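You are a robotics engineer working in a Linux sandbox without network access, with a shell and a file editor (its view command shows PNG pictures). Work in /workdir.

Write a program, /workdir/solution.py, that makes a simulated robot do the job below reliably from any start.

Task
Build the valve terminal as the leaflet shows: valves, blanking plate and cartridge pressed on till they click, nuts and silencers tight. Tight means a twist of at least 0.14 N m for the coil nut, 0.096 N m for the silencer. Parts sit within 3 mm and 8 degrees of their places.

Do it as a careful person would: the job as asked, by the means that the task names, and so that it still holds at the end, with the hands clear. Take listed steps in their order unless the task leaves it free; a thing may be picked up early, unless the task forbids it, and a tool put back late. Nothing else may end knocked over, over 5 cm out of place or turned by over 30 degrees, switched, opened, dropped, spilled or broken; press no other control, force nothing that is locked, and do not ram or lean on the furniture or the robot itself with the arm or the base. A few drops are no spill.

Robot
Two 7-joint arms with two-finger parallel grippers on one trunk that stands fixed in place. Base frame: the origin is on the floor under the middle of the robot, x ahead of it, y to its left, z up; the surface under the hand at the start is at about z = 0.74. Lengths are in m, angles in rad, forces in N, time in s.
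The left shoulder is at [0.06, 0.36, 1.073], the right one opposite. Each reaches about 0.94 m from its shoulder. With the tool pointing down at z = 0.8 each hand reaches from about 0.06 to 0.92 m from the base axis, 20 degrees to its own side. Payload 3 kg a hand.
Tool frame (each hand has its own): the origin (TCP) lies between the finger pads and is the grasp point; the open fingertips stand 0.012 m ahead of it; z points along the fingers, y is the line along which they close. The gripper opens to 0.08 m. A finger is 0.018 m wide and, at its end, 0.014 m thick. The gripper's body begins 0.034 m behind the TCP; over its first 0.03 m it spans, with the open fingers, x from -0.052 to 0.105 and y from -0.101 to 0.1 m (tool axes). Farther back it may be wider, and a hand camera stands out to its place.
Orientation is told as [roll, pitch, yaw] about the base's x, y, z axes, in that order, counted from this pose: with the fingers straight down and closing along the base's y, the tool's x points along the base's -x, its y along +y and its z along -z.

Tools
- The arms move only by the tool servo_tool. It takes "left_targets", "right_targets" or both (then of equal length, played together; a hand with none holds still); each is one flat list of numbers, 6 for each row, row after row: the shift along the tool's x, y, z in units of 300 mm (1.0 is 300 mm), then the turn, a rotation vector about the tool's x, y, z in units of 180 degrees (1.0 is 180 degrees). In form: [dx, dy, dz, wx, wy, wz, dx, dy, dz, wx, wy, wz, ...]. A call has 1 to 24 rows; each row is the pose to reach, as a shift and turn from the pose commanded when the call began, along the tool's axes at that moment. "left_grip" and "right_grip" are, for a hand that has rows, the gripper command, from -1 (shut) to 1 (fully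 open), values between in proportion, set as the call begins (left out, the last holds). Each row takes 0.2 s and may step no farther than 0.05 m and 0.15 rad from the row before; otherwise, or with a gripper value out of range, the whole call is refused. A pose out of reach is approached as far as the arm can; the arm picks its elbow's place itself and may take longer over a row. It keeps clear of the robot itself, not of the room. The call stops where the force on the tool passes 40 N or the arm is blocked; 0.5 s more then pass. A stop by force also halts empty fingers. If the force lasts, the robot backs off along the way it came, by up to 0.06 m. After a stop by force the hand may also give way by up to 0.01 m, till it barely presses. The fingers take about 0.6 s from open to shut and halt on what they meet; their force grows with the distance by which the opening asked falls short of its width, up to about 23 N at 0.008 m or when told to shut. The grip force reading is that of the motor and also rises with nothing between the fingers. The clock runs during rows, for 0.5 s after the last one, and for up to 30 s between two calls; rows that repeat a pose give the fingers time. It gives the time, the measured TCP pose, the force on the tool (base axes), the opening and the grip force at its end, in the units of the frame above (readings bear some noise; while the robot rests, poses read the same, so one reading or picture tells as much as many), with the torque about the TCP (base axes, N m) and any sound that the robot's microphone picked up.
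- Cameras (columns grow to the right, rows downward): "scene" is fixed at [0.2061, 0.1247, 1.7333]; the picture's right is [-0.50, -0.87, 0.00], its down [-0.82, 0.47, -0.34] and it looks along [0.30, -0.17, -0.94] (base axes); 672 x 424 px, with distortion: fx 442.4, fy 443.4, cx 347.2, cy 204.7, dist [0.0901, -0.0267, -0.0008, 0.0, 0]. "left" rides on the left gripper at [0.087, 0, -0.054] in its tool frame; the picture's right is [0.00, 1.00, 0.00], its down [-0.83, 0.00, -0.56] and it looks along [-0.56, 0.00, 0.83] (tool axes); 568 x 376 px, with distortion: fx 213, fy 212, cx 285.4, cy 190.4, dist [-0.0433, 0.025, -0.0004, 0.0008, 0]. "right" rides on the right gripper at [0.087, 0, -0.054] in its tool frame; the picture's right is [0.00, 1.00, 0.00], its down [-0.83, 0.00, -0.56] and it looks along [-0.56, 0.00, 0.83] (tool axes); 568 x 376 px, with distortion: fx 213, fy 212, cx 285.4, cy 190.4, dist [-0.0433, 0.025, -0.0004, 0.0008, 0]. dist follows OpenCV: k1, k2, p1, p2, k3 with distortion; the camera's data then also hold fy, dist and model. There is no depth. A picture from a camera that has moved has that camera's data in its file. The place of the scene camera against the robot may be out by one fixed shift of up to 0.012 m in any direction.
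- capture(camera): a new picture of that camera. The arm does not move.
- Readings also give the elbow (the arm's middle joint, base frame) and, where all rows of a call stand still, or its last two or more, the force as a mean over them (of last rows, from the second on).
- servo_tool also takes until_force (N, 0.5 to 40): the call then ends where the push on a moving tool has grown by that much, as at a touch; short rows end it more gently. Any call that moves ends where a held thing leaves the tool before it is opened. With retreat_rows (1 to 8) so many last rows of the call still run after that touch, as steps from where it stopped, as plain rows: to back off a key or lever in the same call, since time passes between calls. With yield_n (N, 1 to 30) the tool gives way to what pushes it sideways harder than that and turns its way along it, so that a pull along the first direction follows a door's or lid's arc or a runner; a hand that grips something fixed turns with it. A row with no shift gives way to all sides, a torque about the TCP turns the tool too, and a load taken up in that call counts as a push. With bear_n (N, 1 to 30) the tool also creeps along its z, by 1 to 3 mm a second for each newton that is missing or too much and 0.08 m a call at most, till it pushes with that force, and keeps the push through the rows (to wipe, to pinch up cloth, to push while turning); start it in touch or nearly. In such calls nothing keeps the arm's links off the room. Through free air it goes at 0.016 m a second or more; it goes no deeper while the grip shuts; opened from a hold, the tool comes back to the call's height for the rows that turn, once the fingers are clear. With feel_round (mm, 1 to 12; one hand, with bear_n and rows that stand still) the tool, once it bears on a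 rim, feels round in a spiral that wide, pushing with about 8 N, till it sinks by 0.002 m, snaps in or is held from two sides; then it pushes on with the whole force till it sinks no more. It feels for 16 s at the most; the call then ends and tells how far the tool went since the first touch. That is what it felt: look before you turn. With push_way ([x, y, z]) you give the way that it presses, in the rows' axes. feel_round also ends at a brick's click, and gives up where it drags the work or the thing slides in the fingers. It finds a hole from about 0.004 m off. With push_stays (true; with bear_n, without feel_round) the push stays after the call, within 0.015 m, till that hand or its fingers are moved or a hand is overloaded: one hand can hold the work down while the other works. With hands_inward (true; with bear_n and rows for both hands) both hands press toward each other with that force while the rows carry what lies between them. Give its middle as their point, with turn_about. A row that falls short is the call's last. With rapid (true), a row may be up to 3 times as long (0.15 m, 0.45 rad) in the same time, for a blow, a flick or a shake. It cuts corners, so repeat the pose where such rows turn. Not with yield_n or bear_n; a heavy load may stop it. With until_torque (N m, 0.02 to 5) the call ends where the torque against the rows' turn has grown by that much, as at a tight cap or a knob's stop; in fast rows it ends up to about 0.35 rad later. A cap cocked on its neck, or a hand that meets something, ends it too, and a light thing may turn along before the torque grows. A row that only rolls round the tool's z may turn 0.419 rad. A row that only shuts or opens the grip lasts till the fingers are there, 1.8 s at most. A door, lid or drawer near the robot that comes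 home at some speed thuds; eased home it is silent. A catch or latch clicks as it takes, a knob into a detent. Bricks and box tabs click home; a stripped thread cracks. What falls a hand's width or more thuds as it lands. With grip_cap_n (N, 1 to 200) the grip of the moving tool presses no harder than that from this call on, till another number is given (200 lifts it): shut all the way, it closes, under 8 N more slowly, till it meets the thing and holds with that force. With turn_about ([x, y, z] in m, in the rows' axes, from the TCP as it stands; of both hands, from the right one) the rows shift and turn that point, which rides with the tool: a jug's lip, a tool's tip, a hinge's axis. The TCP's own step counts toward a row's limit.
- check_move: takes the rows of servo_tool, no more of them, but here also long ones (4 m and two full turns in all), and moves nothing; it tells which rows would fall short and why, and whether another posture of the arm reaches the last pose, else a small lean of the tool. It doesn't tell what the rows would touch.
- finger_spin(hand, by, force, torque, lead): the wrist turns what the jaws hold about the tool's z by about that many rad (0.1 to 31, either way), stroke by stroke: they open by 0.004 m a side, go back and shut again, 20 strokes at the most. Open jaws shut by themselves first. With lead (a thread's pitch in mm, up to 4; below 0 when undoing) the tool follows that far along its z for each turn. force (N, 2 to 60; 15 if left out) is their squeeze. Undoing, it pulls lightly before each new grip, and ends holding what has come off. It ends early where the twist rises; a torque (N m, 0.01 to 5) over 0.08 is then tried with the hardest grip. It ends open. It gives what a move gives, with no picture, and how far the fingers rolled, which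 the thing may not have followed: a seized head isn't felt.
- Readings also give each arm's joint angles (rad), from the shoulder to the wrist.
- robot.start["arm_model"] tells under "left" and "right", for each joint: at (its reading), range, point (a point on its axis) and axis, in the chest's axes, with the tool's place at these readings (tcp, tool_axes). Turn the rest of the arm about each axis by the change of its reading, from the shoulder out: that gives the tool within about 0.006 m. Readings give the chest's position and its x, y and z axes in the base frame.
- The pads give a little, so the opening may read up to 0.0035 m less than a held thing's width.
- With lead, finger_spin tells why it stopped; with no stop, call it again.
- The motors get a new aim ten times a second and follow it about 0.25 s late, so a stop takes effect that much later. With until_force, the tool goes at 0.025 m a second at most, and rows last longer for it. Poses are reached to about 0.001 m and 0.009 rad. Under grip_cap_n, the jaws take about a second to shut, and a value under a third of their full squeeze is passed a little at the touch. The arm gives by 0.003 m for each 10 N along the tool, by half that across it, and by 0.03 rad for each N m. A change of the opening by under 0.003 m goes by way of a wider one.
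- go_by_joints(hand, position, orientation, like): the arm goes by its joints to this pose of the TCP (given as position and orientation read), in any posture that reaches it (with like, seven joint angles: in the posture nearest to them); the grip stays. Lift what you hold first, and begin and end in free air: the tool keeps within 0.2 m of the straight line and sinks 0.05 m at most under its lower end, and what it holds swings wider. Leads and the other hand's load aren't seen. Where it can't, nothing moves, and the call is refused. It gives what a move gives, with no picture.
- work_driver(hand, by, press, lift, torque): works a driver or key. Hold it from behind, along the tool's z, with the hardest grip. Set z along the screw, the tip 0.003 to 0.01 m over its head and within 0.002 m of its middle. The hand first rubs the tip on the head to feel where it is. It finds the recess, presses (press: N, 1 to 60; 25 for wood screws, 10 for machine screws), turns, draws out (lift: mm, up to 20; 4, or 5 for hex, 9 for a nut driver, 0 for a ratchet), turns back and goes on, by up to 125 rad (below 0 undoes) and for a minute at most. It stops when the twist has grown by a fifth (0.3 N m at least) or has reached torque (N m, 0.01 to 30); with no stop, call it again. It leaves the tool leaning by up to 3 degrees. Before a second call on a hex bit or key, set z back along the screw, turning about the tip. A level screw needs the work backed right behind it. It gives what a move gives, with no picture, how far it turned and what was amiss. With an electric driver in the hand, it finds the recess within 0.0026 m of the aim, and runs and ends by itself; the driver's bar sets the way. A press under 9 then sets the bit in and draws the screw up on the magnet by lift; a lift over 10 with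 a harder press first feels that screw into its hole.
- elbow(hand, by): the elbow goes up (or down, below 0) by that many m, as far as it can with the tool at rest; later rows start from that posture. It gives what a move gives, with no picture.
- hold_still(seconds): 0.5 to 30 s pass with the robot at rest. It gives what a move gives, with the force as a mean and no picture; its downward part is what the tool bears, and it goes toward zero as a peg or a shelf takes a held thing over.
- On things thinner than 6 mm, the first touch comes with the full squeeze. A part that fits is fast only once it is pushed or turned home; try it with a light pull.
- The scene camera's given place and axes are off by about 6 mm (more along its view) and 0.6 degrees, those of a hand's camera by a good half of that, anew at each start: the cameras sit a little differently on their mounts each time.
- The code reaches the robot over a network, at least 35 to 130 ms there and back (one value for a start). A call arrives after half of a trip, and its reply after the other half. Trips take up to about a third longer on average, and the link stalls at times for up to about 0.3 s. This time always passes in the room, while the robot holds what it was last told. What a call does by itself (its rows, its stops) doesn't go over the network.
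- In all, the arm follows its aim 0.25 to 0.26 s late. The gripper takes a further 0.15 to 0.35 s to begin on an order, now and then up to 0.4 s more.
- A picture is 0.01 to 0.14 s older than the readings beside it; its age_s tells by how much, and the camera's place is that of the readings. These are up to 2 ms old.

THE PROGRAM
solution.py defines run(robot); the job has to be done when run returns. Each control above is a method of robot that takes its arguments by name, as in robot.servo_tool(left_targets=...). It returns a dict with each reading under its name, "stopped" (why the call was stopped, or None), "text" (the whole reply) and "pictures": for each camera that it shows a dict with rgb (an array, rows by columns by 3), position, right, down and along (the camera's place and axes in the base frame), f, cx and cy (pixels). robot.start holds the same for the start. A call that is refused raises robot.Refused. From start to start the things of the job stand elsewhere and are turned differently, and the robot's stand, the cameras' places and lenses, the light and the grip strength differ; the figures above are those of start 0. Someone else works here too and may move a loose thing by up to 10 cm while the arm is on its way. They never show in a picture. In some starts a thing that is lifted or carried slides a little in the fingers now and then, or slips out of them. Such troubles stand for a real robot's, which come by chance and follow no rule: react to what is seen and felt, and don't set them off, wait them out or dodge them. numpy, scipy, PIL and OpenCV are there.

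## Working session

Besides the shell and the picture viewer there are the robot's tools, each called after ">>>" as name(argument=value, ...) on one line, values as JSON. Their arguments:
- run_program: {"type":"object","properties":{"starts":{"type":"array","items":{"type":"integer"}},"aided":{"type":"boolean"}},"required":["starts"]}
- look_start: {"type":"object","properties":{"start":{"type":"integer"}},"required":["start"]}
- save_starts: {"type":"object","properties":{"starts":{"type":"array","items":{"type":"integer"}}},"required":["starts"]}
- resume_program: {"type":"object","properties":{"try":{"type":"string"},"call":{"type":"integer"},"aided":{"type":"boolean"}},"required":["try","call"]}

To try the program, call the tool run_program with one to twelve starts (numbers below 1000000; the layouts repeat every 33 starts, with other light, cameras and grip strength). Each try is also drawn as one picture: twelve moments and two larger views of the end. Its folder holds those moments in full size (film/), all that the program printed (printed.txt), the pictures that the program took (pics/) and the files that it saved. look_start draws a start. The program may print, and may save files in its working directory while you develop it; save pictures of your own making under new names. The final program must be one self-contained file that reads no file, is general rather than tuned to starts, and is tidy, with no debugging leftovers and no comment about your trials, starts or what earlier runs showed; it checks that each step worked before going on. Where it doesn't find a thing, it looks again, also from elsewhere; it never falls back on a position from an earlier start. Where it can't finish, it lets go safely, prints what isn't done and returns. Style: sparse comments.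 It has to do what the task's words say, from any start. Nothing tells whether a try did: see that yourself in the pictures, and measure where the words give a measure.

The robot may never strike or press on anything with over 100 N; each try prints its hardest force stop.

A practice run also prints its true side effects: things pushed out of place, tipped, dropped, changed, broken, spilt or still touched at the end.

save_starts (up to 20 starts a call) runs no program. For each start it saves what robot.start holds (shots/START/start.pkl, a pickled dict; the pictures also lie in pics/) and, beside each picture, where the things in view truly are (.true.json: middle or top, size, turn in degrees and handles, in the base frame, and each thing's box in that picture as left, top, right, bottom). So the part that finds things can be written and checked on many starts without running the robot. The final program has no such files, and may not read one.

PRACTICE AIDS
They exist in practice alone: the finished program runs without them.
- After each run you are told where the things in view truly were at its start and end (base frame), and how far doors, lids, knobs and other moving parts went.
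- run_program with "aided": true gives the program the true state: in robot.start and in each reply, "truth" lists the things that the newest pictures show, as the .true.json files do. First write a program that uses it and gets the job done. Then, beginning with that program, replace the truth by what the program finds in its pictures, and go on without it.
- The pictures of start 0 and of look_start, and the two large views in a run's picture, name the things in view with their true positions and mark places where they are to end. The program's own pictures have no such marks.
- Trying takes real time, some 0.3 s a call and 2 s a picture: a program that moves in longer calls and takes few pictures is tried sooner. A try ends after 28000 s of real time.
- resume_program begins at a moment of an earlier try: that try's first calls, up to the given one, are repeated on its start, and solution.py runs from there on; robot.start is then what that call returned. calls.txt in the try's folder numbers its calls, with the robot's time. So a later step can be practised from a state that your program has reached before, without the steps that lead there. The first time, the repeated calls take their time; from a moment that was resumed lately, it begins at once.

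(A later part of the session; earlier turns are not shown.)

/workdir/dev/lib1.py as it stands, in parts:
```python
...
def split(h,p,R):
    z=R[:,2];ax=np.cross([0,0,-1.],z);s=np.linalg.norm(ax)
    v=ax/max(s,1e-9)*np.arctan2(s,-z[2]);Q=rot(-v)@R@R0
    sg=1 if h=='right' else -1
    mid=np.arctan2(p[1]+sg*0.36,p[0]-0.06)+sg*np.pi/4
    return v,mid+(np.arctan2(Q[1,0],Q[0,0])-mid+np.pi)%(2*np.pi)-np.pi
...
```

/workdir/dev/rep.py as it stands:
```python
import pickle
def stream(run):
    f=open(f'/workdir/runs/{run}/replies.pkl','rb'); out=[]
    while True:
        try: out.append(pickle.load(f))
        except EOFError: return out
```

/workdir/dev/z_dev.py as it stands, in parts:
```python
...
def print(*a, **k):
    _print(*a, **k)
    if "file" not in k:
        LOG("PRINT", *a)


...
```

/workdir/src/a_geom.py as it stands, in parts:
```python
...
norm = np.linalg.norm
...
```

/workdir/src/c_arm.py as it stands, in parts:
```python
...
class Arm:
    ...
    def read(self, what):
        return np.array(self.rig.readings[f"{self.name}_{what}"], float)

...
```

```bash
cd /workdir; python3 -c "
import numpy as np
exec(open('dev/rep.py').read())
for run,idx in (('016_start18',[1129,1130,1131,1132,1133,1134,1167,1168,1169,1170,1171]),('016_start20',[778,779,780])):
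  s=stream(run); print(run)
  for i in idx:
    n,k,r=s[i]
    if n=='capture': print(i,n); continue
    h='left' if 'left_targets' in k else 'right'
    print(i,n,{a:(b if 'targets' not in a else len(b)//6) for a,b in k.items()},r['time_s'],r[h+'_position'],r[h+'_orientation'],r[h+'_width'],r[h+'_finger_force'],r[h+'_wrist_force'],r[h+'_joint angles'], (r['stopped'] or '')[:70])
"; for s in 9 11 13 10 16 22 12 15 17 18 19 20; do echo -n "$s: "; grep -E "grip (25.20|21.20)" runs/016_start$s/log.txt | awk '{printf "%s/%s ", $4,$6}' | cut -c1-120; echo; done
```

```text
016_start18
1129 servo_tool {'right_targets': 2, 'until_force': 6} 1708.2 [0.6582, -0.1512, 0.815] [-0.003, -0.003, 1.419] 0.0234 0.0 [0.1, 0.6, -0.2] [0.052, 0.648, 0.293, 1.88, -0.29, 0.653, -0.899] 
1130 servo_tool {'right_targets': 6, 'until_torque': 0.1, 'yield_n': 2, 'right_grip': -1.0} 1710.2 [0.658, -0.1512, 0.8149] [-0.002, -0.005, 0.623] 0.0146 30.9 [0.7, 1.2, 0.9] [0.197, 0.627, 0.143, 1.887, -0.141, 0.634, -0.195] stopped in row 4 (right hand): the torque grew by the amount asked; th
1131 servo_tool {'left_targets': 1, 'left_grip': -0.255} 1711.6 [0.6414, 0.3911, 1.1464] [0.0, 0.0, -0.005] 0.0298 0.1 [-1.5, 0.3, 0.4] [-0.059, 0.065, 0.005, 1.794, 0.0, 1.283, -0.059] 
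1132 servo_tool {'right_targets': 18, 'rapid': True} 1712.8 [0.6592, -0.1519, 0.8746] [-0.005, -0.009, 0.621] 0.0 24.0 [1.2, -2.5, 2.9] [0.183, 0.511, 0.161, 1.897, -0.122, 0.731, -0.208] stopped in row 3 (right hand): the held thing left the tool; the comma
1133 servo_tool {'right_targets': 1, 'right_grip': -0.7749999999999999} 1714.0 [0.6584, -0.1503, 0.8732] [-0.007, -0.012, 0.623] 0.0101 0.0 [-0.3, 0.5, -0.2] [0.185, 0.511, 0.161, 1.902, -0.124, 0.724, -0.206] 
1134 servo_tool {'right_targets': 1, 'right_grip': -0.4} 1715.7 [0.6584, -0.1504, 0.8732] [-0.007, -0.012, 0.623] 0.0241 0.0 [0.1, -0.4, 0.2] [0.185, 0.511, 0.161, 1.902, -0.124, 0.724, -0.206] 
1167 servo_tool {'right_targets': 2, 'until_force': 6} 1758.0 [0.6586, -0.1516, 0.8144] [0.003, 0.002, 1.422] 0.0242 0.1 [-0.4, 0.0, 0.7] [0.063, 0.649, 0.283, 1.873, -0.278, 0.663, -0.909] 
1168 servo_tool {'right_targets': 6, 'until_torque': 0.1, 'yield_n': 2, 'right_grip': -1.0} 1759.4 [0.6578, -0.1515, 0.815] [-0.002, -0.002, 1.354] 0.0147 31.0 [-0.6, 0.3, 0.8] [0.073, 0.642, 0.271, 1.881, -0.265, 0.649, -0.85] stopped in row 3 (right hand): the torque grew by the amount asked; th
1169 servo_tool {'left_targets': 1, 'left_grip': -0.255} 1760.8 [0.6412, 0.3913, 1.1472] [0.0, 0.0, -0.005] 0.0298 0.1 [-1.1, 1.3, 0.1] [-0.059, 0.065, 0.005, 1.792, 0.0, 1.285, -0.059] 
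1170 servo_tool {'right_targets': 18, 'rapid': True} 1761.7 [0.6576, -0.152, 0.8224] [-0.004, -0.002, 1.354] 0.0128 31.5 [3.6, 1.7, -2.8] [0.07, 0.627, 0.276, 1.887, -0.264, 0.66, -0.85] stopped in row 2 (right hand): the force on the tool passed its limit 
1171 servo_tool {'right_targets': 1, 'right_grip': -0.45499999999999996} 1763.2 [0.6565, -0.1521, 0.8222] [-0.004, -0.002, 1.354] 0.0218 0.1 [0.3, 0.7, -0.4] [0.07, 0.625, 0.276, 1.89, -0.264, 0.66, -0.85] 
016_start20
778 servo_tool {'right_targets': 5, 'rapid': True} 1235.5 [0.6578, -0.0279, 0.8142] [0.003, 0.004, 0.199] 0.0243 0.1 [-1.2, 0.0, 1.1] [0.431, 0.752, 0.087, 1.648, -0.08, 0.749, 0.353] 
779 servo_tool {'right_targets': 4, 'until_torque': 0.1, 'yield_n': 2, 'right_grip': -1.0} 1236.9 [0.6576, -0.0277, 0.8147] [0.002, 0.003, 0.19] 0.0152 40.3 [1.1, -0.6, 0.1] [0.433, 0.75, 0.084, 1.648, -0.079, 0.75, 0.363] stopped in row 1 (right hand): the force on the tool passed its limit 
780 servo_tool {'right_targets': 1, 'right_grip': -0.4} 1238.1 [0.6576, -0.0277, 0.8146] [0.002, 0.003, 0.19] 0.0242 0.0 [0.1, 0.4, -0.4] [0.433, 0.75, 0.084, 1.648, -0.079, 0.75, 0.363] 
9: 25.20/21.10 25.20/21.20 25.20/21.40 25.20/20.40 25.20/21.20 21.20/20.90 21.20/21.30 21.20/20.50 21.20/20.70 21.20/21.00 

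11: 25.20/23.30 21.20/22.90 21.20/23.50 21.20/23.30 

13: 25.20/21.00 21.20/21.00 21.20/21.30 21.20/21.40 21.20/20.80 

10: 25.20/34.50 25.20/34.00 25.20/33.70 21.20/34.00 21.20/34.20 21.20/34.50 

16: 25.20/40.10 25.20/40.40 21.20/40.10 21.20/40.00 21.20/40.60 

22: 25.20/33.80 21.20/33.90 21.20/33.50 21.20/34.10 

12: 21.20/38.10 25.20/37.80 25.20/37.70 25.20/38.10 21.20/38.00 21.20/38.20 21.20/38.10 

15: 25.20/29.80 25.20/29.20 21.20/29.00 21.20/29.30 21.20/28.70 21.20/29.40 21.20/28.60 21.20/28.90 21.20/28.90 21.20/29.10 

17: 25.20/35.40 25.20/35.50 21.20/35.00 21.20/35.10 21.20/35.00 

18: 25.20/31.00 25.20/31.00 21.20/30.50 21.20/30.80 21.20/31.10 

19: 21.20/43.90 21.20/43.60 25.20/44.30 25.20/44.00 25.20/43.90 21.20/44.20 21.20/44.10 21.20/43.70 21.20/43.80 

20: 25.20/41.10 25.20/40.70 21.20/41.10 21.20/40.90 21.20/40.40 
```

```bash
cd /workdir; cat > dev/t_yaw2.py <<'E'
import sys,re,numpy as np
exec(open('dev/rep.py').read())
kind=sys.argv[1]
for run in sys.argv[2:]:
    s=stream(run); L=open(f'runs/{run}/log.txt').read().splitlines()
    marks=[int(l.split()[0]) for l in L if 'screwed' in l and (float(l.split()[3])<4 if kind=='silencer' else float(l.split()[3])>5.9)]
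    for m in marks[:2]:
        r=s[m][2]; h='left' if 'left_targets' in s[m][1] else 'right'; p=np.array(r[h+'_position'])
        def yaw(i,name):
            c=[x for x in s[i][2]['truth'] if name in x['name'] and 'kit' not in x['name'] and 'manif' not in x['name']]
            t=min(c,key=lambda x:np.linalg.norm(np.array(x['centre'])-p)); return t['yaw']
        out=run[4:]+':'; n0=yaw(m,kind); k=0
        for i in range(m+1,min(m+300,len(s))):
            n,kw,r=s[i]
            if n=='capture' or (kw.get('rapid') and kw.get(h+'_grip')==-1) or k>10: break
            a=(n0-yaw(i,kind)+180)%360-180
            if n=='hold_still': out+=' %d'%round(100*r[h+'_ft_torque'][2])+(',%d°'%a if s[i+1][0]!='hold_still' else '')
            if n=='servo_tool' and kw.get(h+'_grip')==-1:
                k+=1; out+=' | %d° %d'%(a,round(100*r[h+'_ft_torque'][2]))
        print(out)
E
python3 dev/t_yaw2.py silencer 016_start10 016_start16 016_start22 016_start9 016_start17 016_start19 016_start11 016_start12 016_start13; python3 dev/t_yaw2.py nut 016_start16 016_start9 016_start19
```

```text
start10: | 3° 9 | 7° 19 13 4 0 1,7° | 9° 15 10 11 5 6,9° | 9° 10 | 12° 15 12 13 12 14,12° | 13° 24 26 26 16 18,13°
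start10: | 4° 17 10 9 14 16,4° | 7° 25 25 19 18 23,7°
start16: | 4° 13 9 12 8 8,4° | 8° 6 | 12° 19 16 5 5 6,12° | 13° 16 18 15 12 16,13°
start16: | 3° 9 | 7° 15 15 11 10 13,7° | 10° 20 20 19 18 19,10°
start22: | 3° 15 14 10 15 14,3° | 6° 14 8 10 7 12,6° | 6° 20 27 25 15 18,6°
start22: | 4° 12 | 4° 15 15 12 4 3,4° | 4° 5 | 4° 17 15 11 7 3,4° | 5° 22 25 13 9 6,4° | 5° 20 23 13 12 12,4°
start9: | 3° 12 | 6° 10 | 6° 6 | 6° 6 | 6° 5 | 7° 15 14 12 10 13,7° | 8° 10 | 8° 8 | 8° 10 | 8° 3 | 8° 13
start9: | 0° -7 | 0° 3 | 2° 13 9 8 9 7,2° | 4° 9 | 7° 14 11 15 12 11,7° | 9° 8 | 9° 4 | 9° 9 | 9° -1 | 9° 10 | 9° 12
start17: | 4° 12 | 7° 12 | 11° 10 | 13° 9 | 13° 14 6 -1 2 3,13° | 13° 29 24 29 25 22,13°
start17: | 3° 8 | 7° 17 13 15 17 14,7°
start19: | 3° 15 12 7 2 1,3° | 7° 14 7 1 0 -2,7° | 10° 16 9 0 -3 -2,10° | 12° 15 14 13 11 18,12°
start19: | 4° 5 | 8° 13 3 9 4 5,8° | 12° 14 15 8 8 10,12° | 15° 21 21 12 9 7,15° | 15° 25 10 17 1 5,15° | 15° 17 19 13 9 5,15° | 15° 14 13 9 13 12,15° | 15° 26 22 27 19 16,15°
start11: | 3° 15 11 17 15 15,3°
start11: | 1° 7 | 1° 15 13 12 11 14,1° | 1° 8 | 1° 13 10 11 14 6,1° | 1° 17 14 11 13 9,1° | 4° 12 | 6° 20 20 14 14 13,6°
start12: | 4° 15 16 15 9 10,4° | 7° 17 18 20 12 15,7°
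start12: | 4° 13 -1 0 0 4,4° | 6° 12 | 10° 8 | 12° 21 26 18 25 17,12°
start13: | 3° 18 11 5 11 8,3° | 7° 13 13 6 9 9,7° | 7° 13 4 2 3 6,7° | 7° 10 | 7° 15 11 10 3 4,7° | 7° 10 | 7° 8 | 7° 5 | 7° 21 12 5 4 3,7° | 7° 10 | 7° 8
start13: | 2° 9 | 6° 17 10 12 9 12,6° | 8° 16 14 10 9 8,8° | 8° 12 | 8° 9 | 8° 2 | 8° 10 | 8° 9 | 8° 18 12 9 10 10,8° | 8° 10 | 8° 9
start16: | 3° 13 | 7° 14 | 11° 18 11 8 11 9,12° | 15° 22 17 10 12 7,15° | 16° 23 12 10 9 5,16° | 16° 18 13 5 5 5,16° | 16° 17 | 16° 24 18 11 7 8,17° | 18° 24 13 12 9 9,18° | 19° 27 19 13 7 8,20° | 21° 29
start16: | 4° 2 | 8° 10 | 11° 15 | 14° 17 | 15° 20 9 8 11 7,15° | 17° 16 | 19° 25 23 16 11 14,19° | 21° 28 22 15 14 11,21° | 23° 34 21 19 15 13,23° | 24° 23 13 12 12 8,24° | 24° 24
start9: | 3° 2 | 7° 9 | 11° 6 | 11° 4 | 11° 6 | 11° 10 | 12° 12 | 14° 10 | 16° 8 | 16° 9 | 16° 7
start9: | 4° 4 | 5° 12 | 5° 7 | 5° 10 | 6° 13 | 8° 12 | 9° 16 | 9° 13 | 9° 11 | 9° 7 | 10° 8
start19: | 5° 0 | 8° 16 | 11° 20 13 8 10 8,11° | 13° 19 15 14 8 10,13° | 15° 26 17 13 12 9,15° | 18° 30 22 15 15 16,18° | 19° 21 18 13 17 12,20° | 20° 27 22 20 15 15,20° | 21° 21 13 14 11 12,21° | 21° 20 15 17 10 15,21° | 21° 22
start19: | 4° 7 | 8° 11 | 12° 12 | 14° 20 13 7 9 8,14° | 16° 26 16 13 6 8,17° | 19° 24 19 12 9 10,19° | 21° 28 17 13 9 8,21° | 23° 34 23 15 10 12,23° | 23° 29 19 13 10 9,23° | 24° 24 22 13 13 11,24° | 24° 20
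```

```bash
cd /workdir && wc -l src/*.py && cat src/i_skills.py
```

```text
  166 src/a_geom.py
  172 src/b_kit.py
  173 src/c_arm.py
  114 src/d_camera.py
   84 src/e_board.py
  187 src/f_find.py
  244 src/g_plan.py
  174 src/h_bench.py
  277 src/i_skills.py
  199 src/j_job.py
 1790 total


# ---------------------------------------------------------------- handling

class Load:
    """A part in the fingers, with its pose in the tool frame."""

    def __init__(self, kind, pose, width):
        self.kind, self.pose, self.width = kind, pose, width


class Thread:
    """Turns to the seat and the twist asked for; the pitch, then heights over the foot and widths to spin and to tighten at."""

    def __init__(self, turns, torque, *sizes):
        self.turns, self.torque = turns, torque
        self.pitch, self.level, self.width, self.knurl, self.knurl_width = np.array(sizes) * MM


THREADS = {NUT: Thread(6, 0.14, 1.25, 9.5, 21.2, 8.5, 21.2), SILENCER: Thread(3, 0.096, 1, 28, 15, 18.5, 18.6)}


def rings(*radii):
    return [np.zeros(3)] + [rot(2 * np.pi * k / n * Z) @ -X * radius for radius, n in radii for k in range(n)]


class Hands(Bench):
    """Takes parts, puts them down, and fits them."""

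    SEARCH = rings((1.0 * MM, 5), (2.0 * MM, 7))
    turns = 0.0

    def confirm(self, arm, part, room):
        """Checks on the part from above it; False if it turned out to lie otherwise than was thought."""
        sight = self.sight_of(part, self.look(arm))
        if part.doubts > 1 or not shows([sight], part):
            return True
        pose = settle([sight.view], part.kind, part.pose, room.relief) if tilt_of(part.pose) < DEG else part.pose
        if quality([sight], part.kind, pose) > 0.45 and part.kind.apart(pose, part.pose) < 2.5 * MM:
            turn = difference(pose, part.pose)[3:] * (not part.kind.round)
            part.pose = nudge(part.pose, np.r_[difference(pose, part.pose, part.kind.core)[:3], turn], part.kind.core)
            return True
        LOG("doubt", part.kind.name, quality([sight], part.kind, pose), part.kind.apart(pose, part.pose) * 1000)
        part.doubts += 1
        self.forget(part)
        self.search(part.kind, part.centre)
        return False

    def take(self, plan):
        """Picks the part up; False if the plan has to be made anew."""
        arm, part = plan.arm, plan.part
        pick = part.pose @ plan.grip
        slant = 0.03 * upward(pick) * (abs(pick[2, 1]) > 0.05)
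        part.failures.append(pick)
        self.use(arm)
        self.travel(arm, shifted(pick, slant), plan.width + SPARE)
        if not self.confirm(arm, part, self.room(part)):
            return False
        pick = part.pose @ plan.grip
        self.forget(part)
        for goal in (shifted(pick, slant if slant.any() else 0.025 * Z), pick):
            if self.feel(arm, goal) and norm(arm.pose[:3, 3] - pick[:3, 3]) > 3 * MM:
                raise Mishap(f"something is in the way to the {part.kind.name}")
        if arm.miss(pick) > 2 * MM:
            self.feel(arm, pick)
        arm.grip(0)
        LOG("grip", plan.width * 1000, arm.width * 1000, float(arm.read("finger_force")), arm.force)
        if not 0.7 * plan.width < arm.width < plan.width + 4.5 * MM:
            arm.grip(plan.width + SPARE)
            raise Mishap(f"the fingers missed the {part.kind.name}")
        self.gone.remove(part)
        nominal = inv(plan.grip)
        off = difference(inv(arm.pose) @ part.pose, nominal, plan.grip[:3, 3])
        self.load = Load(part.kind, nudge(nominal, off * [1, 0, 1, 0, 1, 0], plan.grip[:3, 3]), arm.width)
        if slant.any():
            self.play(arm, straight(arm.pose, shifted(arm.pose, slant), 0.01))
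        return True

    def inspect_load(self, arm):
        """Measures how the part sits in the fingers; it may have slid up or down."""
        view, kind = self.look(arm), self.load.kind
        start, pivot = arm.pose @ self.load.pose, inv(self.load.pose)[:3, 3]
        prior = spread([0.3 * MM, 0.3 * MM, 1.5 * MM], [0.004, 0.004, 0.1 if kind in VALVES else 0.005])
        slides = np.arange(-4, 9) * 1.5 * MM
        poses, _, found = map(np.array, zip(*(align([view], kind.outline, shifted(start, -slide * Z), prior, (3, 2, 1.5), pivot)
                                              for slide in slides)))
        total, area = Sight(view).likeness(kind, poses, True)
        moved = abs(difference(poses, start, pivot)[:, 2])
        k = np.argmax(found + 0.3 * total / (area + 1e-6) / kind.clarity - 6 * moved - 0.04 * (moved > 2 * MM))
        LOG("load", kind.name, found[k], total[k] / (area[k] + 1e-6) / kind.clarity, difference(poses[k], start, pivot) * 1000,
            TRUTH(self.rig.board @ poses[k], kind))
        if found[k] > 0.25:
            self.load.pose = inv(arm.pose) @ poses[k]

    def let_go(self, arm):
        width, self.load = self.load.width, None
        arm.grip(width + SPARE)

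    def put_down(self, plan):
        arm, kind = plan.arm, plan.part.kind
        self.travel(arm, plan.goal @ inv(self.load.pose))
        self.inspect_load(arm)
        goal = plan.goal @ inv(self.load.pose)
        self.feel(arm, shifted(goal, -4 * MM * Z), 3)
        pose = arm.pose @ self.load.pose
        height = apply(pose, kind.shape.corners)[:, 2].min()
        LOG("down", height * 1000)
        self.let_go(arm)
        if height > 8 * MM:
            raise Mishap(f"the {kind.name} came down on something")
        self.loose.append(Part(kind, at_rest(kind, shifted(pose, -height * Z))))

    def height(self, arm, goal):
        """How far the load is above the goal."""
        return (arm.pose @ self.load.pose)[2, 3] - goal[2, 3]

    def touches(self, arm, goal, lead):
        """Sets the load down on the goal, then on spots round it, and yields its height; astray, that is lead."""
        self.travel(arm, goal @ inv(self.load.pose))
        self.inspect_load(arm)
        for offset in self.SEARCH:
            hover = shifted(goal, offset + (lead + 3.5 * MM) * Z) @ inv(self.load.pose)
            if hover[2, 3] < arm.pose[2, 3]:
                self.feel(arm, hover)
            else:
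                above = shifted(arm.pose, (hover[2, 3] - arm.pose[2, 3]) * Z)
                self.play(arm, [above, *arm.path(above, hover), hover])
            self.trim(arm, hover, self.load.pose[:3, 3])
            LOG("hover", offset * 1000, ((arm.pose @ self.load.pose)[:3, 3] - goal[:3, 3]) * 1000)
            self.feel(arm, shifted(arm.pose, -(lead + 7.5 * MM) * Z), 4)
            LOG("touch", ((arm.pose @ self.load.pose)[:3, 3] - goal[:3, 3]) * 1000, arm.force)
            if self.height(arm, goal) > 3 * MM:
                self.inspect_load(arm)
            yield self.height(arm, goal)
        raise Mishap(f"the {self.load.kind.name} did not go on")

    def press(self, arm, force):
        """Pushes down till a catch takes or the force is reached, and steers against any sideways load."""
        start, catches, pushed = arm.pose, self.rig.catches, np.zeros(3)
        inward = unit((apply(inv(self.rig.board), arm.shoulder) - start[:3, 3]) * [1, 1, 0])
        sideways = np.zeros(3)
        for _ in range(12):
            step = (0.25 * inward - Z) * 2 * MM + 0.1 * MM * sideways
            stopped = self.play(arm, [shifted(arm.pose, step)] * 3)
            pushed, sideways = (pushed + step) * (not stopped), arm.force * [1, 1, 0]
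            LOG("press", arm.force, (arm.pose[:3, 3] - start[:3, 3]) * 1000, self.rig.catches)
            if stopped or self.rig.catches > catches or arm.force[2] > force - 3 or start[2, 3] - arm.pose[2, 3] > 8 * MM:
                break
        if pushed.any():
            self.play(arm, [shifted(arm.pose, arm.pose[:3, 3] - start[:3, 3] - pushed)] * 2)

    def holds_fast(self, arm):
        """Pulls lightly at the load."""
        start = arm.pose
        for _ in range(7):
            self.play(arm, [shifted(arm.pose, MM * Z)] * 4)
            LOG("pull", arm.force, (arm.pose[:3, 3] - start[:3, 3]) * 1000)
            if arm.force[2] < -1.2 or arm.pose[2, 3] - start[2, 3] > 3 * MM:
                break
        return arm.force[2] < -1.2

    def prod(self, part, force):
        """Presses on the top of a fitted part with the shut fingertips; returns how much too high they met it."""
        top = apply(part.pose, np.r_[HOLDS[part.kind][0][0][0] * MM, 0, part.kind.shape.corners[:, 2].max()])
        yaws, pitches = (a.ravel() * DEG for a in np.meshgrid(ANYHOW, (0, 8, -8, 15, -15, 22)))
        tools = frame(top + 9 * MM * abs(np.sin(pitches))[:, None] * Z, attitude(yaws, pitches)) @ frame(-12 * MM * Z)
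        costs = self.room().crowding(shifted(tools, 2 * MM * Z), 0) + 5 * abs(pitches)
        for arm in self.arms:
            rolls = arm.polar(self.rig.board @ np.concatenate([[arm.pose], tools]))[:, 5]
            total = costs + strain(arm, tools) + 0.1 * abs(rolls[1:] - rolls[0])
            if np.isfinite(total.min()):
                break
        else:
            raise Mishap(f"no room to press on the {part.kind.name}")
        tool = tools[total.argmin()]
        self.use(arm)
        self.travel(arm, tool, 0.0)
        self.feel(arm, shifted(tool, -3 * MM * Z), 4)
        height = arm.pose[2, 3] - tool[2, 3]
        if force:
            self.press(arm, force)
        LOG("prod", part.kind.name, height * 1000, (arm.pose[2, 3] - tool[2, 3]) * 1000, lean_of(tool) / DEG, self.rig.catches)
        return min(height, arm.pose[2, 3] - tool[2, 3])

    def roll(self, arm, axis, angle, sink=0.0, **options):
        """Grips and turns clockwise round the upright axis; returns whether a torque stopped it, and how far it got."""
        start, upright = arm.pose, lean_of(arm.pose) < 3 * DEG
        n = int(np.ceil(angle / (0.4 if upright else 0.14)))
        shares = np.r_[0, np.arange(1, n + 1), n] / n
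        if upright:
            rows = start @ frame(sink * shares[:, None] * Z, rot(angle * shares[:, None] * Z))
        else:
            rows = shifted(twirl(start, axis, angle * shares), -sink * shares[:, None] * Z)
        stopped = self.play(arm, rows, 0.0, **options, **({"yield_n": 2} if upright and sink else {}))
        before, after = arm.polar(self.rig.board @ np.array([start, arm.pose]))[:, 5]
        LOG("roll", after - before, stopped[-60:-50], arm.pose[:3, 3] * 1000, arm.width * 1000, arm.force, arm.read("ft_torque")[2], self.rig.catches, YAW(arm))
        return "torque" in stopped, after - before

    def stroke(self, arm, axis, angle):
        return self.roll(arm, axis, angle, (0.3 + 0.17 * angle) * MM, until_torque=0.1)

    def twist(self, arm):
        """The torque that the hand is putting on the part, as a mean of fresh readings."""
        readings = [self.rig.call("hold_still", seconds=0.5)[f"{arm.name}_ft_torque"][2] for _ in range(4)]
        LOG("twist", np.mean(readings) * 100, np.array(readings))
        return np.mean(readings)

    def regrip(self, arm, tool, width, room):
        """Opens and goes to the start of a stroke."""
        start, axis = arm.pose, tool[:3, 3] + 8 * MM * tool[:3, 2]
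        beside = norm(start[:3, 3] - tool[:3, 3]) < 0.015 and abs(tool[2, 0] - start[2, 0]) < 3 * DEG and arm.swivel < 1.5
        if beside:
            before, after = arm.polar(self.rig.board @ np.array([start, tool]))[:, 5]
            n = int(np.ceil(abs(after - before) / (0.4 if lean_of(tool) < 3 * DEG else 0.14) + 0.01))
            way = twirl(tool, axis, (before - after) * np.linspace(1, 0, n + 1))
            beside = np.isfinite(room.crowding(way, width)).all()
        if beside:
            arm.grip(width + SPARE)
            self.play(arm, list(way) + [tool], rapid=True)
        else:
            arm.grip(max(arm.width, width + SPARE))
            self.use(arm)
            self.travel(arm, tool, width + SPARE)
            if self.feel(arm, tool) and arm.miss(tool) > 3 * MM:
                raise Mishap("something is in the way of the fingers")

    def start_thread(self, arm, goal):
        """Turns the load onto its thread."""
        thread, room = THREADS[self.load.kind], self.room()
        axis = goal[:3, 3] + thread.level * Z
        for height in self.touches(arm, shifted(goal, thread.turns * thread.pitch * Z), 4 * MM):
            if height < 3.5 * MM:
                way = twirl(arm.pose, axis, np.arange(1, 50) * 0.1)
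                rolls = arm.polar(self.rig.board @ way)[:, 5] - arm.sense * arm.range[6].mean()
                free = (room.crowding(way, self.load.width) < 1) & np.isfinite(strain(arm, way)) & (rolls < 2.5)
                self.turns = self.stroke(arm, axis, 0.1 * max(1, np.argmin(np.r_[free, False])))[1] / (2 * np.pi)
                if self.holds_fast(arm):
                    return self.let_go(arm)

    def strokes(self, part, level, width):
        """Brings the open fingers to the part again and again; yields the arm, the axis and the angle it can turn by."""
        axis, room = part.pose[:3, 3] + level * Z, self.room(part)
        arm, tool, angle = plan_stroke(axis, width, room, self.arms)
        if angle < 0.3:
            raise Mishap(f"no room to turn the {part.kind.name}")
        while True:
            self.regrip(arm, tool, width, room)
            self.trim(arm, tool, 8 * MM * Z, (0.3 if part.kind is NUT else 0.6) * MM)
            yield arm, axis, angle

    def tighten(self, part, thread):
        """Turns on in small steps; True once the part withstands more than the twist asked for."""
        # Plain rows, because the hand's recoil from a torque stop would loosen the thread again.
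        for margin, (arm, axis, angle) in zip((0.04, 0.04, 0.03, 0.02, 0.02), self.strokes(part, thread.knurl, thread.knurl_width)):
            goal = thread.torque + margin
            for _ in range(int(min(angle, 1.3) / 0.07)):
                self.roll(arm, axis, 0.07)
                if arm.read("ft_torque")[2] > goal - 0.01 and self.twist(arm) > goal:
                    arm.grip(thread.knurl_width + SPARE)
                    return True
        return False

    def screw(self, part):
        """Runs a part that is on its thread down to the seat, and tightens it."""
        thread = THREADS[part.kind]
        self.turns = min(self.turns, thread.turns - 1)
        for arm, axis, angle in self.strokes(part, thread.level, thread.width):
            resisted, gained = self.stroke(arm, axis, angle)
            if arm.width < 0.7 * thread.width:
                self.fitted.remove(part)
                raise Mishap(f"the {part.kind.name} came off")
            self.turns += max(gained, 0.5) / (2 * np.pi)
            if self.turns > thread.turns + (-0.3 if resisted else 0.7):
                break
        LOG("screwed", self.turns)
        if not self.tighten(part, thread):
            raise Mishap(f"the {part.kind.name} is not tight yet")
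```

```bash
cd /workdir && cat src/j_job.py && cat dev/build.sh dev/z_dev.py
```

```text
# ---------------------------------------------------------------- the job

def steps(kinds, x, ys, z):
    return [Part(kind, frame(np.array([x, y, z]) * MM)) for kind, y in zip(kinds, ys)]


LEAFLET = (steps(VALVES + [PLATE], 22, STATIONS, TOP) + steps([COIL] * 3, 28, STATIONS, 62) + steps([NUT] * 3, 28, STATIONS, 94)
           + steps([CARTRIDGE], -33, [0], 31) + steps([SILENCER] * 2, -33, [62, -62], 31))
AWKWARD = 4.0
DARING = range(4)
PROUD = 2.7 * MM


class Job(Hands):
    def reach(self, part, room):
        """The cost of the easiest way to take the part."""
        return min((costs[0] for *_, costs in takings(part, room, self.arms)), default=np.inf)

    def rest_plan(self, part, step, shun=()):
        """A way to stand the part on a free place, if possible one from which it can be fitted."""
        room = self.room(part)
        plans, tried = plan_rests(part, clearings(room, (part.centre, step.centre), shun), room, self.arms), []
        for plan in plans:
            if len(tried) < 10 and all(part.kind.apart(plan.goal, other.goal) > 0.015 for other in tried):
                tried.append(plan)
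                fit = plan_fit(Part(part.kind, at_rest(part.kind, plan.goal)), step.pose, room, self.arms)
                plan.then = fit.cost if fit else 20
                if plan.then < AWKWARD:
                    break
        return min(tried, key=lambda plan: plan.cost + 2 * plan.then, default=None)

    def rescue_plan(self):
        """A way to move a part that the coming steps would put out of the fingers' reach."""
        todo = [step for step in LEAFLET if step not in self.fitted]
        for part in [part for part in self.loose if not part.vetted]:
            part.vetted = True
            last = max(k for k, step in enumerate(todo) if step.kind is part.kind)
            later = [other for other in self.loose if other is not part and any(step.kind is other.kind for step in todo[last:])]
            for self.daring in DARING:
                then = self.reach(part, Room(self.fitted + todo[:last] + later, self.daring))
                now = self.reach(part, self.room(part)) if then > 3 else then
                plan = now < then - 1 and self.rest_plan(part, todo[last]) if np.isfinite(now) else self.clearing_plan(part)
                if plan:
                    part.vetted = False
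                    return plan
                if np.isfinite(now):
                    break

    def clearing_plan(self, part):
        """A way to move a neighbour that keeps the fingers from the part."""
        near = sorted((other for other in self.loose if other is not part and norm(other.centre - part.centre) < 0.14),
                      key=lambda other: norm(other.centre - part.centre))
        for count, other in enumerate(near, 1):
            if np.isfinite(self.reach(part, self.room(part, *near[:count]))):
                return self.rest_plan(other, next(step for step in LEAFLET[::-1] if step.kind is other.kind), [part.centre])

    def next_plan(self, step):
        def best(plans):
            return min(filter(None, plans), key=lambda plan: plan.cost + 2 * (plan.then or 0), default=None)

        rescue, parts = self.rescue_plan(), [part for part in self.loose if part.kind is step.kind]
        if rescue:
            return rescue
        for self.daring in DARING:
            fit = best(plan_fit(part, step.pose, self.room(part), self.arms) for part in parts)
            if fit and fit.cost < AWKWARD:
                return fit
            rest = best(self.rest_plan(part, step) for part in parts)
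            plan = fit if fit and not (rest and rest.then < fit.cost - 1) else rest or best(map(self.clearing_plan, parts))
            if plan:
                return plan
        raise Mishap(f"found no {step.kind.name} that the fingers can get at")

    def snap_on(self, arm, goal):
        """Presses the load home, or leaves it on its seat for the fingertips to press."""
        catches = self.rig.catches
        for height in self.touches(arm, goal, 7 * MM):
            if self.rig.catches == catches and 3 * MM < height < 6.8 * MM:
                self.press(arm, 12)
                if self.rig.catches == catches:
                    self.inspect_load(arm)
            if self.rig.catches > catches or self.height(arm, goal) < 3 * MM:
                break
        if self.rig.catches == catches:
            self.press(arm, 20)
        self.let_go(arm)

    def mount(self, step, plan):
        if step.kind in THREADS:
            self.start_thread(plan.arm, plan.goal)
        elif step.kind is COIL:
            for height in self.touches(plan.arm, plan.goal, 41 * MM):
                if height < 3 * MM:
                    break
            self.let_go(plan.arm)
        else:
            self.snap_on(plan.arm, plan.goal)
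        self.fitted.append(step)

    def place(self, step):
        """Takes one part in hand; True if that brought the step's part to its place."""
        if not any(part.kind is step.kind for part in self.loose):
            self.search(step.kind)
        plan = self.next_plan(step)
        LOG("plan", plan.part.kind.name, plan.then, self.daring, plan.arm.name, plan.cost, plan.part.centre * 1000, tilt_of(plan.part.pose) / DEG,
            lean_of(plan.grip) / DEG, plan.goal[:3, 3] * 1000)
        if self.take(plan):
            if plan.then is None:
                self.mount(step, plan)
            else:
                self.put_down(plan)
        return step in self.fitted

    def fasten(self, step):
        """Screws a threaded part tight, and sees that it is down and that all catches hold."""
        if step.kind in THREADS:
            self.screw(step)
            if self.prod(step, 18 if step.kind is NUT else 0) > PROUD:
                raise Mishap(f"the {step.kind.name} is not down yet")
        self.secure(step)
        return True

    def secure(self, step):
        """Presses on the snapped parts, from the step's place outward, till the missing clicks are heard or all are home."""
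        snapped = [part for part in self.fitted if part.kind not in (COIL, NUT, SILENCER)]
        nuts = [part for part in self.fitted if part.kind is NUT]
        for part in sorted(snapped, key=lambda part: norm(part.centre - step.centre)):
            top = next((nut for nut in nuts if part.kind in VALVES and abs(nut.centre[1] - part.centre[1]) < MM), part)
            if self.rig.catches < len(snapped) and self.prod(top, 30) > PROUD:
                if part is step:
                    self.fitted.remove(step)
                raise Mishap(f"the {part.kind.name} is not home")
        self.rig.catches = len(snapped)

    def recover(self, kind):
        """Frees the hand after a mishap and finds out where things now are."""
        arm = self.arms[0]
        if self.load:
            self.shed(arm)
        spot = arm.pose[:3, 3] * [1, 1, 0]
        arm.grip(min(arm.width + SPARE, 0.08))
        if self.missing():
            self.search(kind, spot)

    def shed(self, arm):
        """Stands what the hand holds on a free place; what is stuck stays where it is."""
        load, room = self.load, self.room()
        if self.feel(arm, shifted(arm.pose, 0.045 * Z), 8):
            return self.let_go(arm)
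        now = arm.pose @ load.pose
        spots = clearings(room, [now[:3, 3]])[0]
        s, yaw = (a.ravel() for a in np.meshgrid(range(len(spots)), np.array(ANYHOW) * DEG))
        goals = frame(spots[s], rot(yaw[:, None] * Z) @ now[:3, :3])
        goals = room.relief.drop(load.kind, goals)
        tools = goals @ inv(load.pose)
        costs = room.crowding(tools, load.width) + strain(arm, tools) + 0.1 * s + 0.1 * abs(wrap(yaw))
        self.put_down(Plan(0, arm, Part(load.kind, now), inv(load.pose), load.width, goals[costs.argmin()]))

    def persist(self, step):
        """Works on the step till it is done, or till there have been too many mishaps."""
        upset, patience = False, 10
        for _ in range(30):
            try:
                if upset:
                    self.recover(step.kind)
                upset = False
                if (step in self.fitted or self.place(step)) and self.fasten(step):
                    return True
            except Mishap as mishap:
                print(f"Mishap: {mishap}.")
                upset, patience = True, patience - 1
                if not patience:
                    break
        return False

    def build(self):
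        """Works through the leaflet; returns the steps that were not done."""
        return list(itertools.dropwhile(self.persist, LEAFLET))

    def withdraw(self):
        if self.load:
            self.shed(self.arms[0])
        for arm in self.arms:
            arm.grip(min(arm.width + SPARE, 0.08))
            self.travel(arm, arm.berth)


def run(robot):
    job = Job(robot)
    left = job.build()
    for _ in range(3):
        try:
            job.withdraw()
            break
        except Mishap as mishap:
            print(f"Mishap: {mishap}.")
    print("Not done: " + ", ".join(step.kind.name for step in left) + "." if left else "The valve terminal is built.")
#!/bin/bash
cd /workdir
if [ "$1" = final ]; then python3 dev/strip.py; else cat src/*.py dev/z_dev.py > solution.py; fi
python3 -m py_compile solution.py && wc -l solution.py


import pickle, time, traceback
_log = open("log.txt", "w")
_stream = open("replies.pkl", "wb")
_state = dict(t=0, n=0)


def LOG(*a):
    with np.printoptions(precision=2, suppress=True, linewidth=200):
        print("%4d %6.1f" % (_state["n"], _state["t"]), *["%.2f" % x if isinstance(x, float) else x for x in a], file=_log, flush=True)


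def TRUTH(T, kind):
    names = {"coil": "solenoid coil", "cartridge": "supply cartridge"}
    c = apply(T, kind.shape.middle)
    things = [t for t in _state.get("truth") or [] if t["name"] == names.get(kind.name, kind.name)]
    t = min(things, key=lambda t: norm(np.array(t["centre"]) - c), default=None)
    return t and "true-believed %s yaw %.0f/%.0f tilt %s/%.0f" % (np.round((np.array(t["centre"]) - c) * 1000, 1), t["yaw"] + 90, np.arctan2(T[1, 0], T[0, 0]) / DEG, t["tilt"], tilt_of(T) / DEG)


def YAW(arm):
    p = arm.read("position")
    things = [t for t in _state.get("truth") or [] if t["name"] in ("coil nut", "silencer")]
    t = min(things, key=lambda t: norm(np.array(t["centre"]) - p), default=None)
    return t and "yaw %.0f" % t["yaw"]


class Recorder:
    def __init__(self, robot):
        self.robot, self.start, self.Refused = robot, robot.start, robot.Refused
        pickle.dump(dict(robot.start), _stream)

    def __getattr__(self, name):
        def call(**k):
            _state["n"] += 1
            try:
                r = getattr(self.robot, name)(**k)
            except self.Refused as e:
                pickle.dump((name, k, str(e)), _stream)
                LOG("REFUSED", name, e)
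                raise
            _state["t"] = r.get("time_s", _state["t"])
            _state["truth"] = r.get("truth")
            lean = dict(r, pictures={c: dict(p, rgb=None) for c, p in r.get("pictures", {}).items()})
            pickle.dump((name, k, lean), _stream)
            _stream.flush()
            if r["stopped"] and "as was asked" not in r["stopped"] and "torque grew" not in r["stopped"]:
                LOG("STOP", r["stopped"][:160])
            for line in r["text"].splitlines():
                if line.startswith("heard"):
                    LOG(line)
            return r
        return call


_run, _print = run, print


def print(*a, **k):
    _print(*a, **k)
    if "file" not in k:
        LOG("PRINT", *a)


def run(robot):
    try:
        _run(Recorder(robot))
    except Exception:
        LOG(traceback.format_exc())
        print("CRASH", traceback.format_exc()[-600:])
    print("sim %.0f s, cpu %.0f s, %d calls" % (_state["t"], time.process_time(), _state["n"]))
```

```bash
cd /workdir && cat src/c_arm.py
```

```text
# ---------------------------------------------------------------- arms

HOUSING = [box((-24, 24), (-101, 101), (-70, -34)), box((-32, 32), (-103, 103), (-106, -48)),
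           box((-52, -24), (-18, 18), (-82, -44)), box((24, 106), (-24, 24), (-76, -34))]
WRIST = turned([(-100, 52), (-250, 52)], sides=10)
JAW = [Solid(np.array([(x * half, y, z) for half, thickness, z in ends for x in (-1, 1) for y in (0, thickness)]) * MM)
       for ends in (((9, 14, 12), (9, 15, -6)), ((9, 15, -6), (10.5, 26, -34)))]


def jaws(points, *openings):
    """Points of a shut finger, as they lie on both fingers at these openings."""
    return [(points + opening / 2 * Y) * [1, side, 1] for opening in openings for side in (-1, 1)]


def attitude(yaw, pitch=0.0):
    """Tool axes, fingers down; a positive pitch swings the fingers away from the hand camera."""
    yaw, pitch = np.broadcast_arrays(np.asarray(yaw, float), np.asarray(pitch, float))
    return rot(yaw[..., None] * Z) @ rot(-pitch[..., None] * Y) @ DOWN


class Mishap(Exception):
    """A step did not work out."""


class Rig:
    """The link to the robot. It counts the catches that are heard to hold. Poses are kept in the frame of the kit board."""

    def __init__(self, robot):
        self.robot, self.readings, self.catches = robot, dict(robot.start), 0
        self.board = np.eye(4)
        self.arms = {name: Arm(self, name) for name in SIDE}

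    def call(self, control, **arguments):
        try:
            reply = getattr(self.robot, control)(**arguments)
        except self.robot.Refused as refusal:
            raise Mishap(f"a call was refused ({refusal})") from refusal
        self.readings.update({f"{name}_mean force": reply[f"{name}_wrist_force"] for name in SIDE if f"{name}_wrist_force" in reply})
        self.readings.update(reply)
        for line in reply["text"].splitlines():
            if line.startswith("heard"):
                self.catches += line.count("snap") + line.count("click") - line.count("pop")
        return reply


class Arm:
    def __init__(self, rig, name):
        self.rig, self.name, self.side = rig, name, SIDE[name]
        start = rig.robot.start
        model = start["arm_model"][name]
        chest = frame(start["chest position"], Rotation.from_matrix(np.transpose(start["chest axes"])).as_matrix())
        self.at, self.range = np.array(model["at"]), np.array(model["range"])
        self.points = apply(chest, np.array(model["point"]))
        self.axes = unit(np.array(model["axis"]) @ chest[:3, :3].T)
        self.tool = chest @ frame(model["tcp"], Rotation.from_matrix(np.transpose(model["tool_axes"])).as_matrix())
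        self.shoulder, self.sense = self.points[0], np.sign(self.axes[0, 2])
        self.bias = np.eye(4)

    def read(self, what):
        return np.array(self.rig.readings[f"{self.name}_{what}"], float)

    @property
    def pose(self):
        R = Rotation.from_euler("xyz", self.read("orientation")).as_matrix() @ DOWN
        return self.bias @ inv(self.rig.board) @ frame(self.read("position"), R)

    @property
    def width(self):
        return float(self.read("width"))

    def chain(self, q):
        """Joint points, joint axes and the tool's pose, in the base frame."""
        T = np.tile(np.eye(4), (len(q), 1, 1))
        points, axes = np.zeros((2, len(q), 7, 3))
        for i, (p, a) in enumerate(zip(self.points, self.axes)):
            points[:, i], axes[:, i] = T[:, :3, :3] @ p + T[:, :3, 3], T[:, :3, :3] @ a
            R = rot((q[:, i] - self.at[i])[:, None] * a)
            T = T @ frame(p - R @ p, R)
        return points, axes, T @ self.tool

    def polar(self, T):
        """Radius and bearing from the shoulder, height, lean and wrist roll of poses in the base frame."""
        d = T[..., :3, 3] - self.shoulder
        bearing = np.arctan2(d[..., 1], d[..., 0])
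        lean = swing(-Z, T[..., :3, 2])
        level = rot(-lean) @ T[..., :3, :3] @ DOWN
        middle = self.sense * self.range[6].mean()
        roll = middle + wrap(bearing - np.arctan2(level[..., 1, 0], level[..., 0, 0]) - middle)
        return np.stack([norm(d[..., :2], axis=-1), bearing, d[..., 2], lean[..., 0], lean[..., 1], roll], -1)

    def from_polar(self, c):
        radius, bearing, height, roll = c[:, 0], c[:, 1], c[:, 2], c[:, 5]
        p = self.shoulder + np.c_[radius * np.cos(bearing), radius * np.sin(bearing), height]
        return frame(p, rot(np.c_[c[:, 3:5], 0 * roll]) @ attitude(bearing - roll))

    def solve(self, poses):
        """Elbow-up postures for tool poses, and which of them are reached well inside the joint ranges."""
        goal = self.rig.board @ poses
        c = self.polar(goal)
        q = np.tile([0.0, 0.3, 0.0, 1.9, 0.0, 0.95, 0.0], (len(goal), 1))
        q[:, 0], q[:, 6] = self.sense * c[:, 1], self.sense * c[:, 5]
        low, high = self.range[:, 0] + 0.15, self.range[:, 1] - 0.15
        low[3] = 0.75
        for _ in range(14):
            points, axes, T = self.chain(q)
            turn = rotvec(goal[:, :3, :3] @ np.swapaxes(T[:, :3, :3], 1, 2))
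            miss = np.c_[goal[:, :3, 3] - T[:, :3, 3], 0.2 * turn]
            J = np.concatenate([np.cross(axes, T[:, None, :3, 3] - points), 0.2 * axes], 2)
            J[:, 2] = 0
            step = (J @ np.linalg.solve(np.swapaxes(J, 1, 2) @ J + 1e-4 * np.eye(6), miss[..., None]))[..., 0]
            q = np.clip(q + step / np.maximum(1, np.abs(step).max(1, keepdims=True) / 0.5), low, high)
        return q, norm(miss, axis=1) < 0.5 * MM

    def path(self, start, goal, step=0.04, turn=0.13):
        """Poses from start to goal that swing round the shoulder and keep the wrist off its stops."""
        a, b = self.polar(self.rig.board @ np.array([start, goal]))
        d = b - a
        length = norm([d[0], d[1] * max(a[0], b[0]), d[2]])
        n = max(1, int(np.ceil(max(length / step, (norm(d[3:5]) + abs(d[1] - d[5])) / turn))))
        return inv(self.rig.board) @ self.from_polar(a + d * (np.arange(1, n + 1) / n)[:, None])

    def play(self, poses, opening=None, **options):
        """Runs through the poses, counted from the measured one; returns the last reply."""
        poses, origin = list(poses), self.pose
        if opening is not None:
            options[f"{self.name}_grip"] = float(np.clip(opening / 0.04 - 1, -1, 1))
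        while True:
            steps, poses = inv(origin) @ np.array(poses[:24]), poses[24:]
            rows = np.c_[steps[:, :3, 3] / 0.3, rotvec(steps[:, :3, :3]) / np.pi]
            reply = self.rig.call("servo_tool", **{f"{self.name}_targets": rows.ravel().tolist()}, **options)
            if reply["stopped"] or not poses:
                return reply
            origin = origin @ steps[-1]

    def shift(self, d, rows=2, **options):
        return self.play([shifted(self.pose, d)] * rows, **options)

    def grip(self, opening):
        return self.play([self.pose], opening)

    def miss(self, goal):
        d = inv(self.pose) @ goal
        return norm(d[:3, 3]) + 0.1 * norm(rotvec(d[:3, :3]))

    @property
    def force(self):
        return self.read("mean force") @ self.rig.board[:3, :3]

    @property
    def berth(self):
        """Where the hand waits while the other one works."""
        y, z = self.rig.board[1:3, 3] + (self.side * 0.48, 0.4)
        x = self.shoulder[0] + np.sqrt(0.58 ** 2 - (y - self.shoulder[1]) ** 2)
        return inv(self.rig.board) @ frame([x, y, z], attitude(0))

    @property
    def swivel(self):
        """How far the upper arm has rolled; past a quarter turn the shoulder runs into its stop."""
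        return abs(self.read("joint angles")[2])

    def unwind(self):
        """Rolls the upper arm back. At the berth it stands upright, so that the hand hardly moves."""
        with contextlib.suppress(Mishap):
            self.rig.call("go_by_joints", hand=self.name, position=self.read("position").tolist(),
                          orientation=self.read("orientation").tolist(), like=self.solve(self.pose[None])[0][0].tolist())

    def gaze(self, target, distance, yaw, slant):
        """The tool pose from which the hand camera sees target, slant off the vertical."""
        R = attitude(yaw, slant - 20 * DEG)
        sight = R @ np.array([-np.sin(20 * DEG), 0, np.cos(20 * DEG)])
        return frame(target - distance * sight - R @ CAMERA[:3, 3], R)
```

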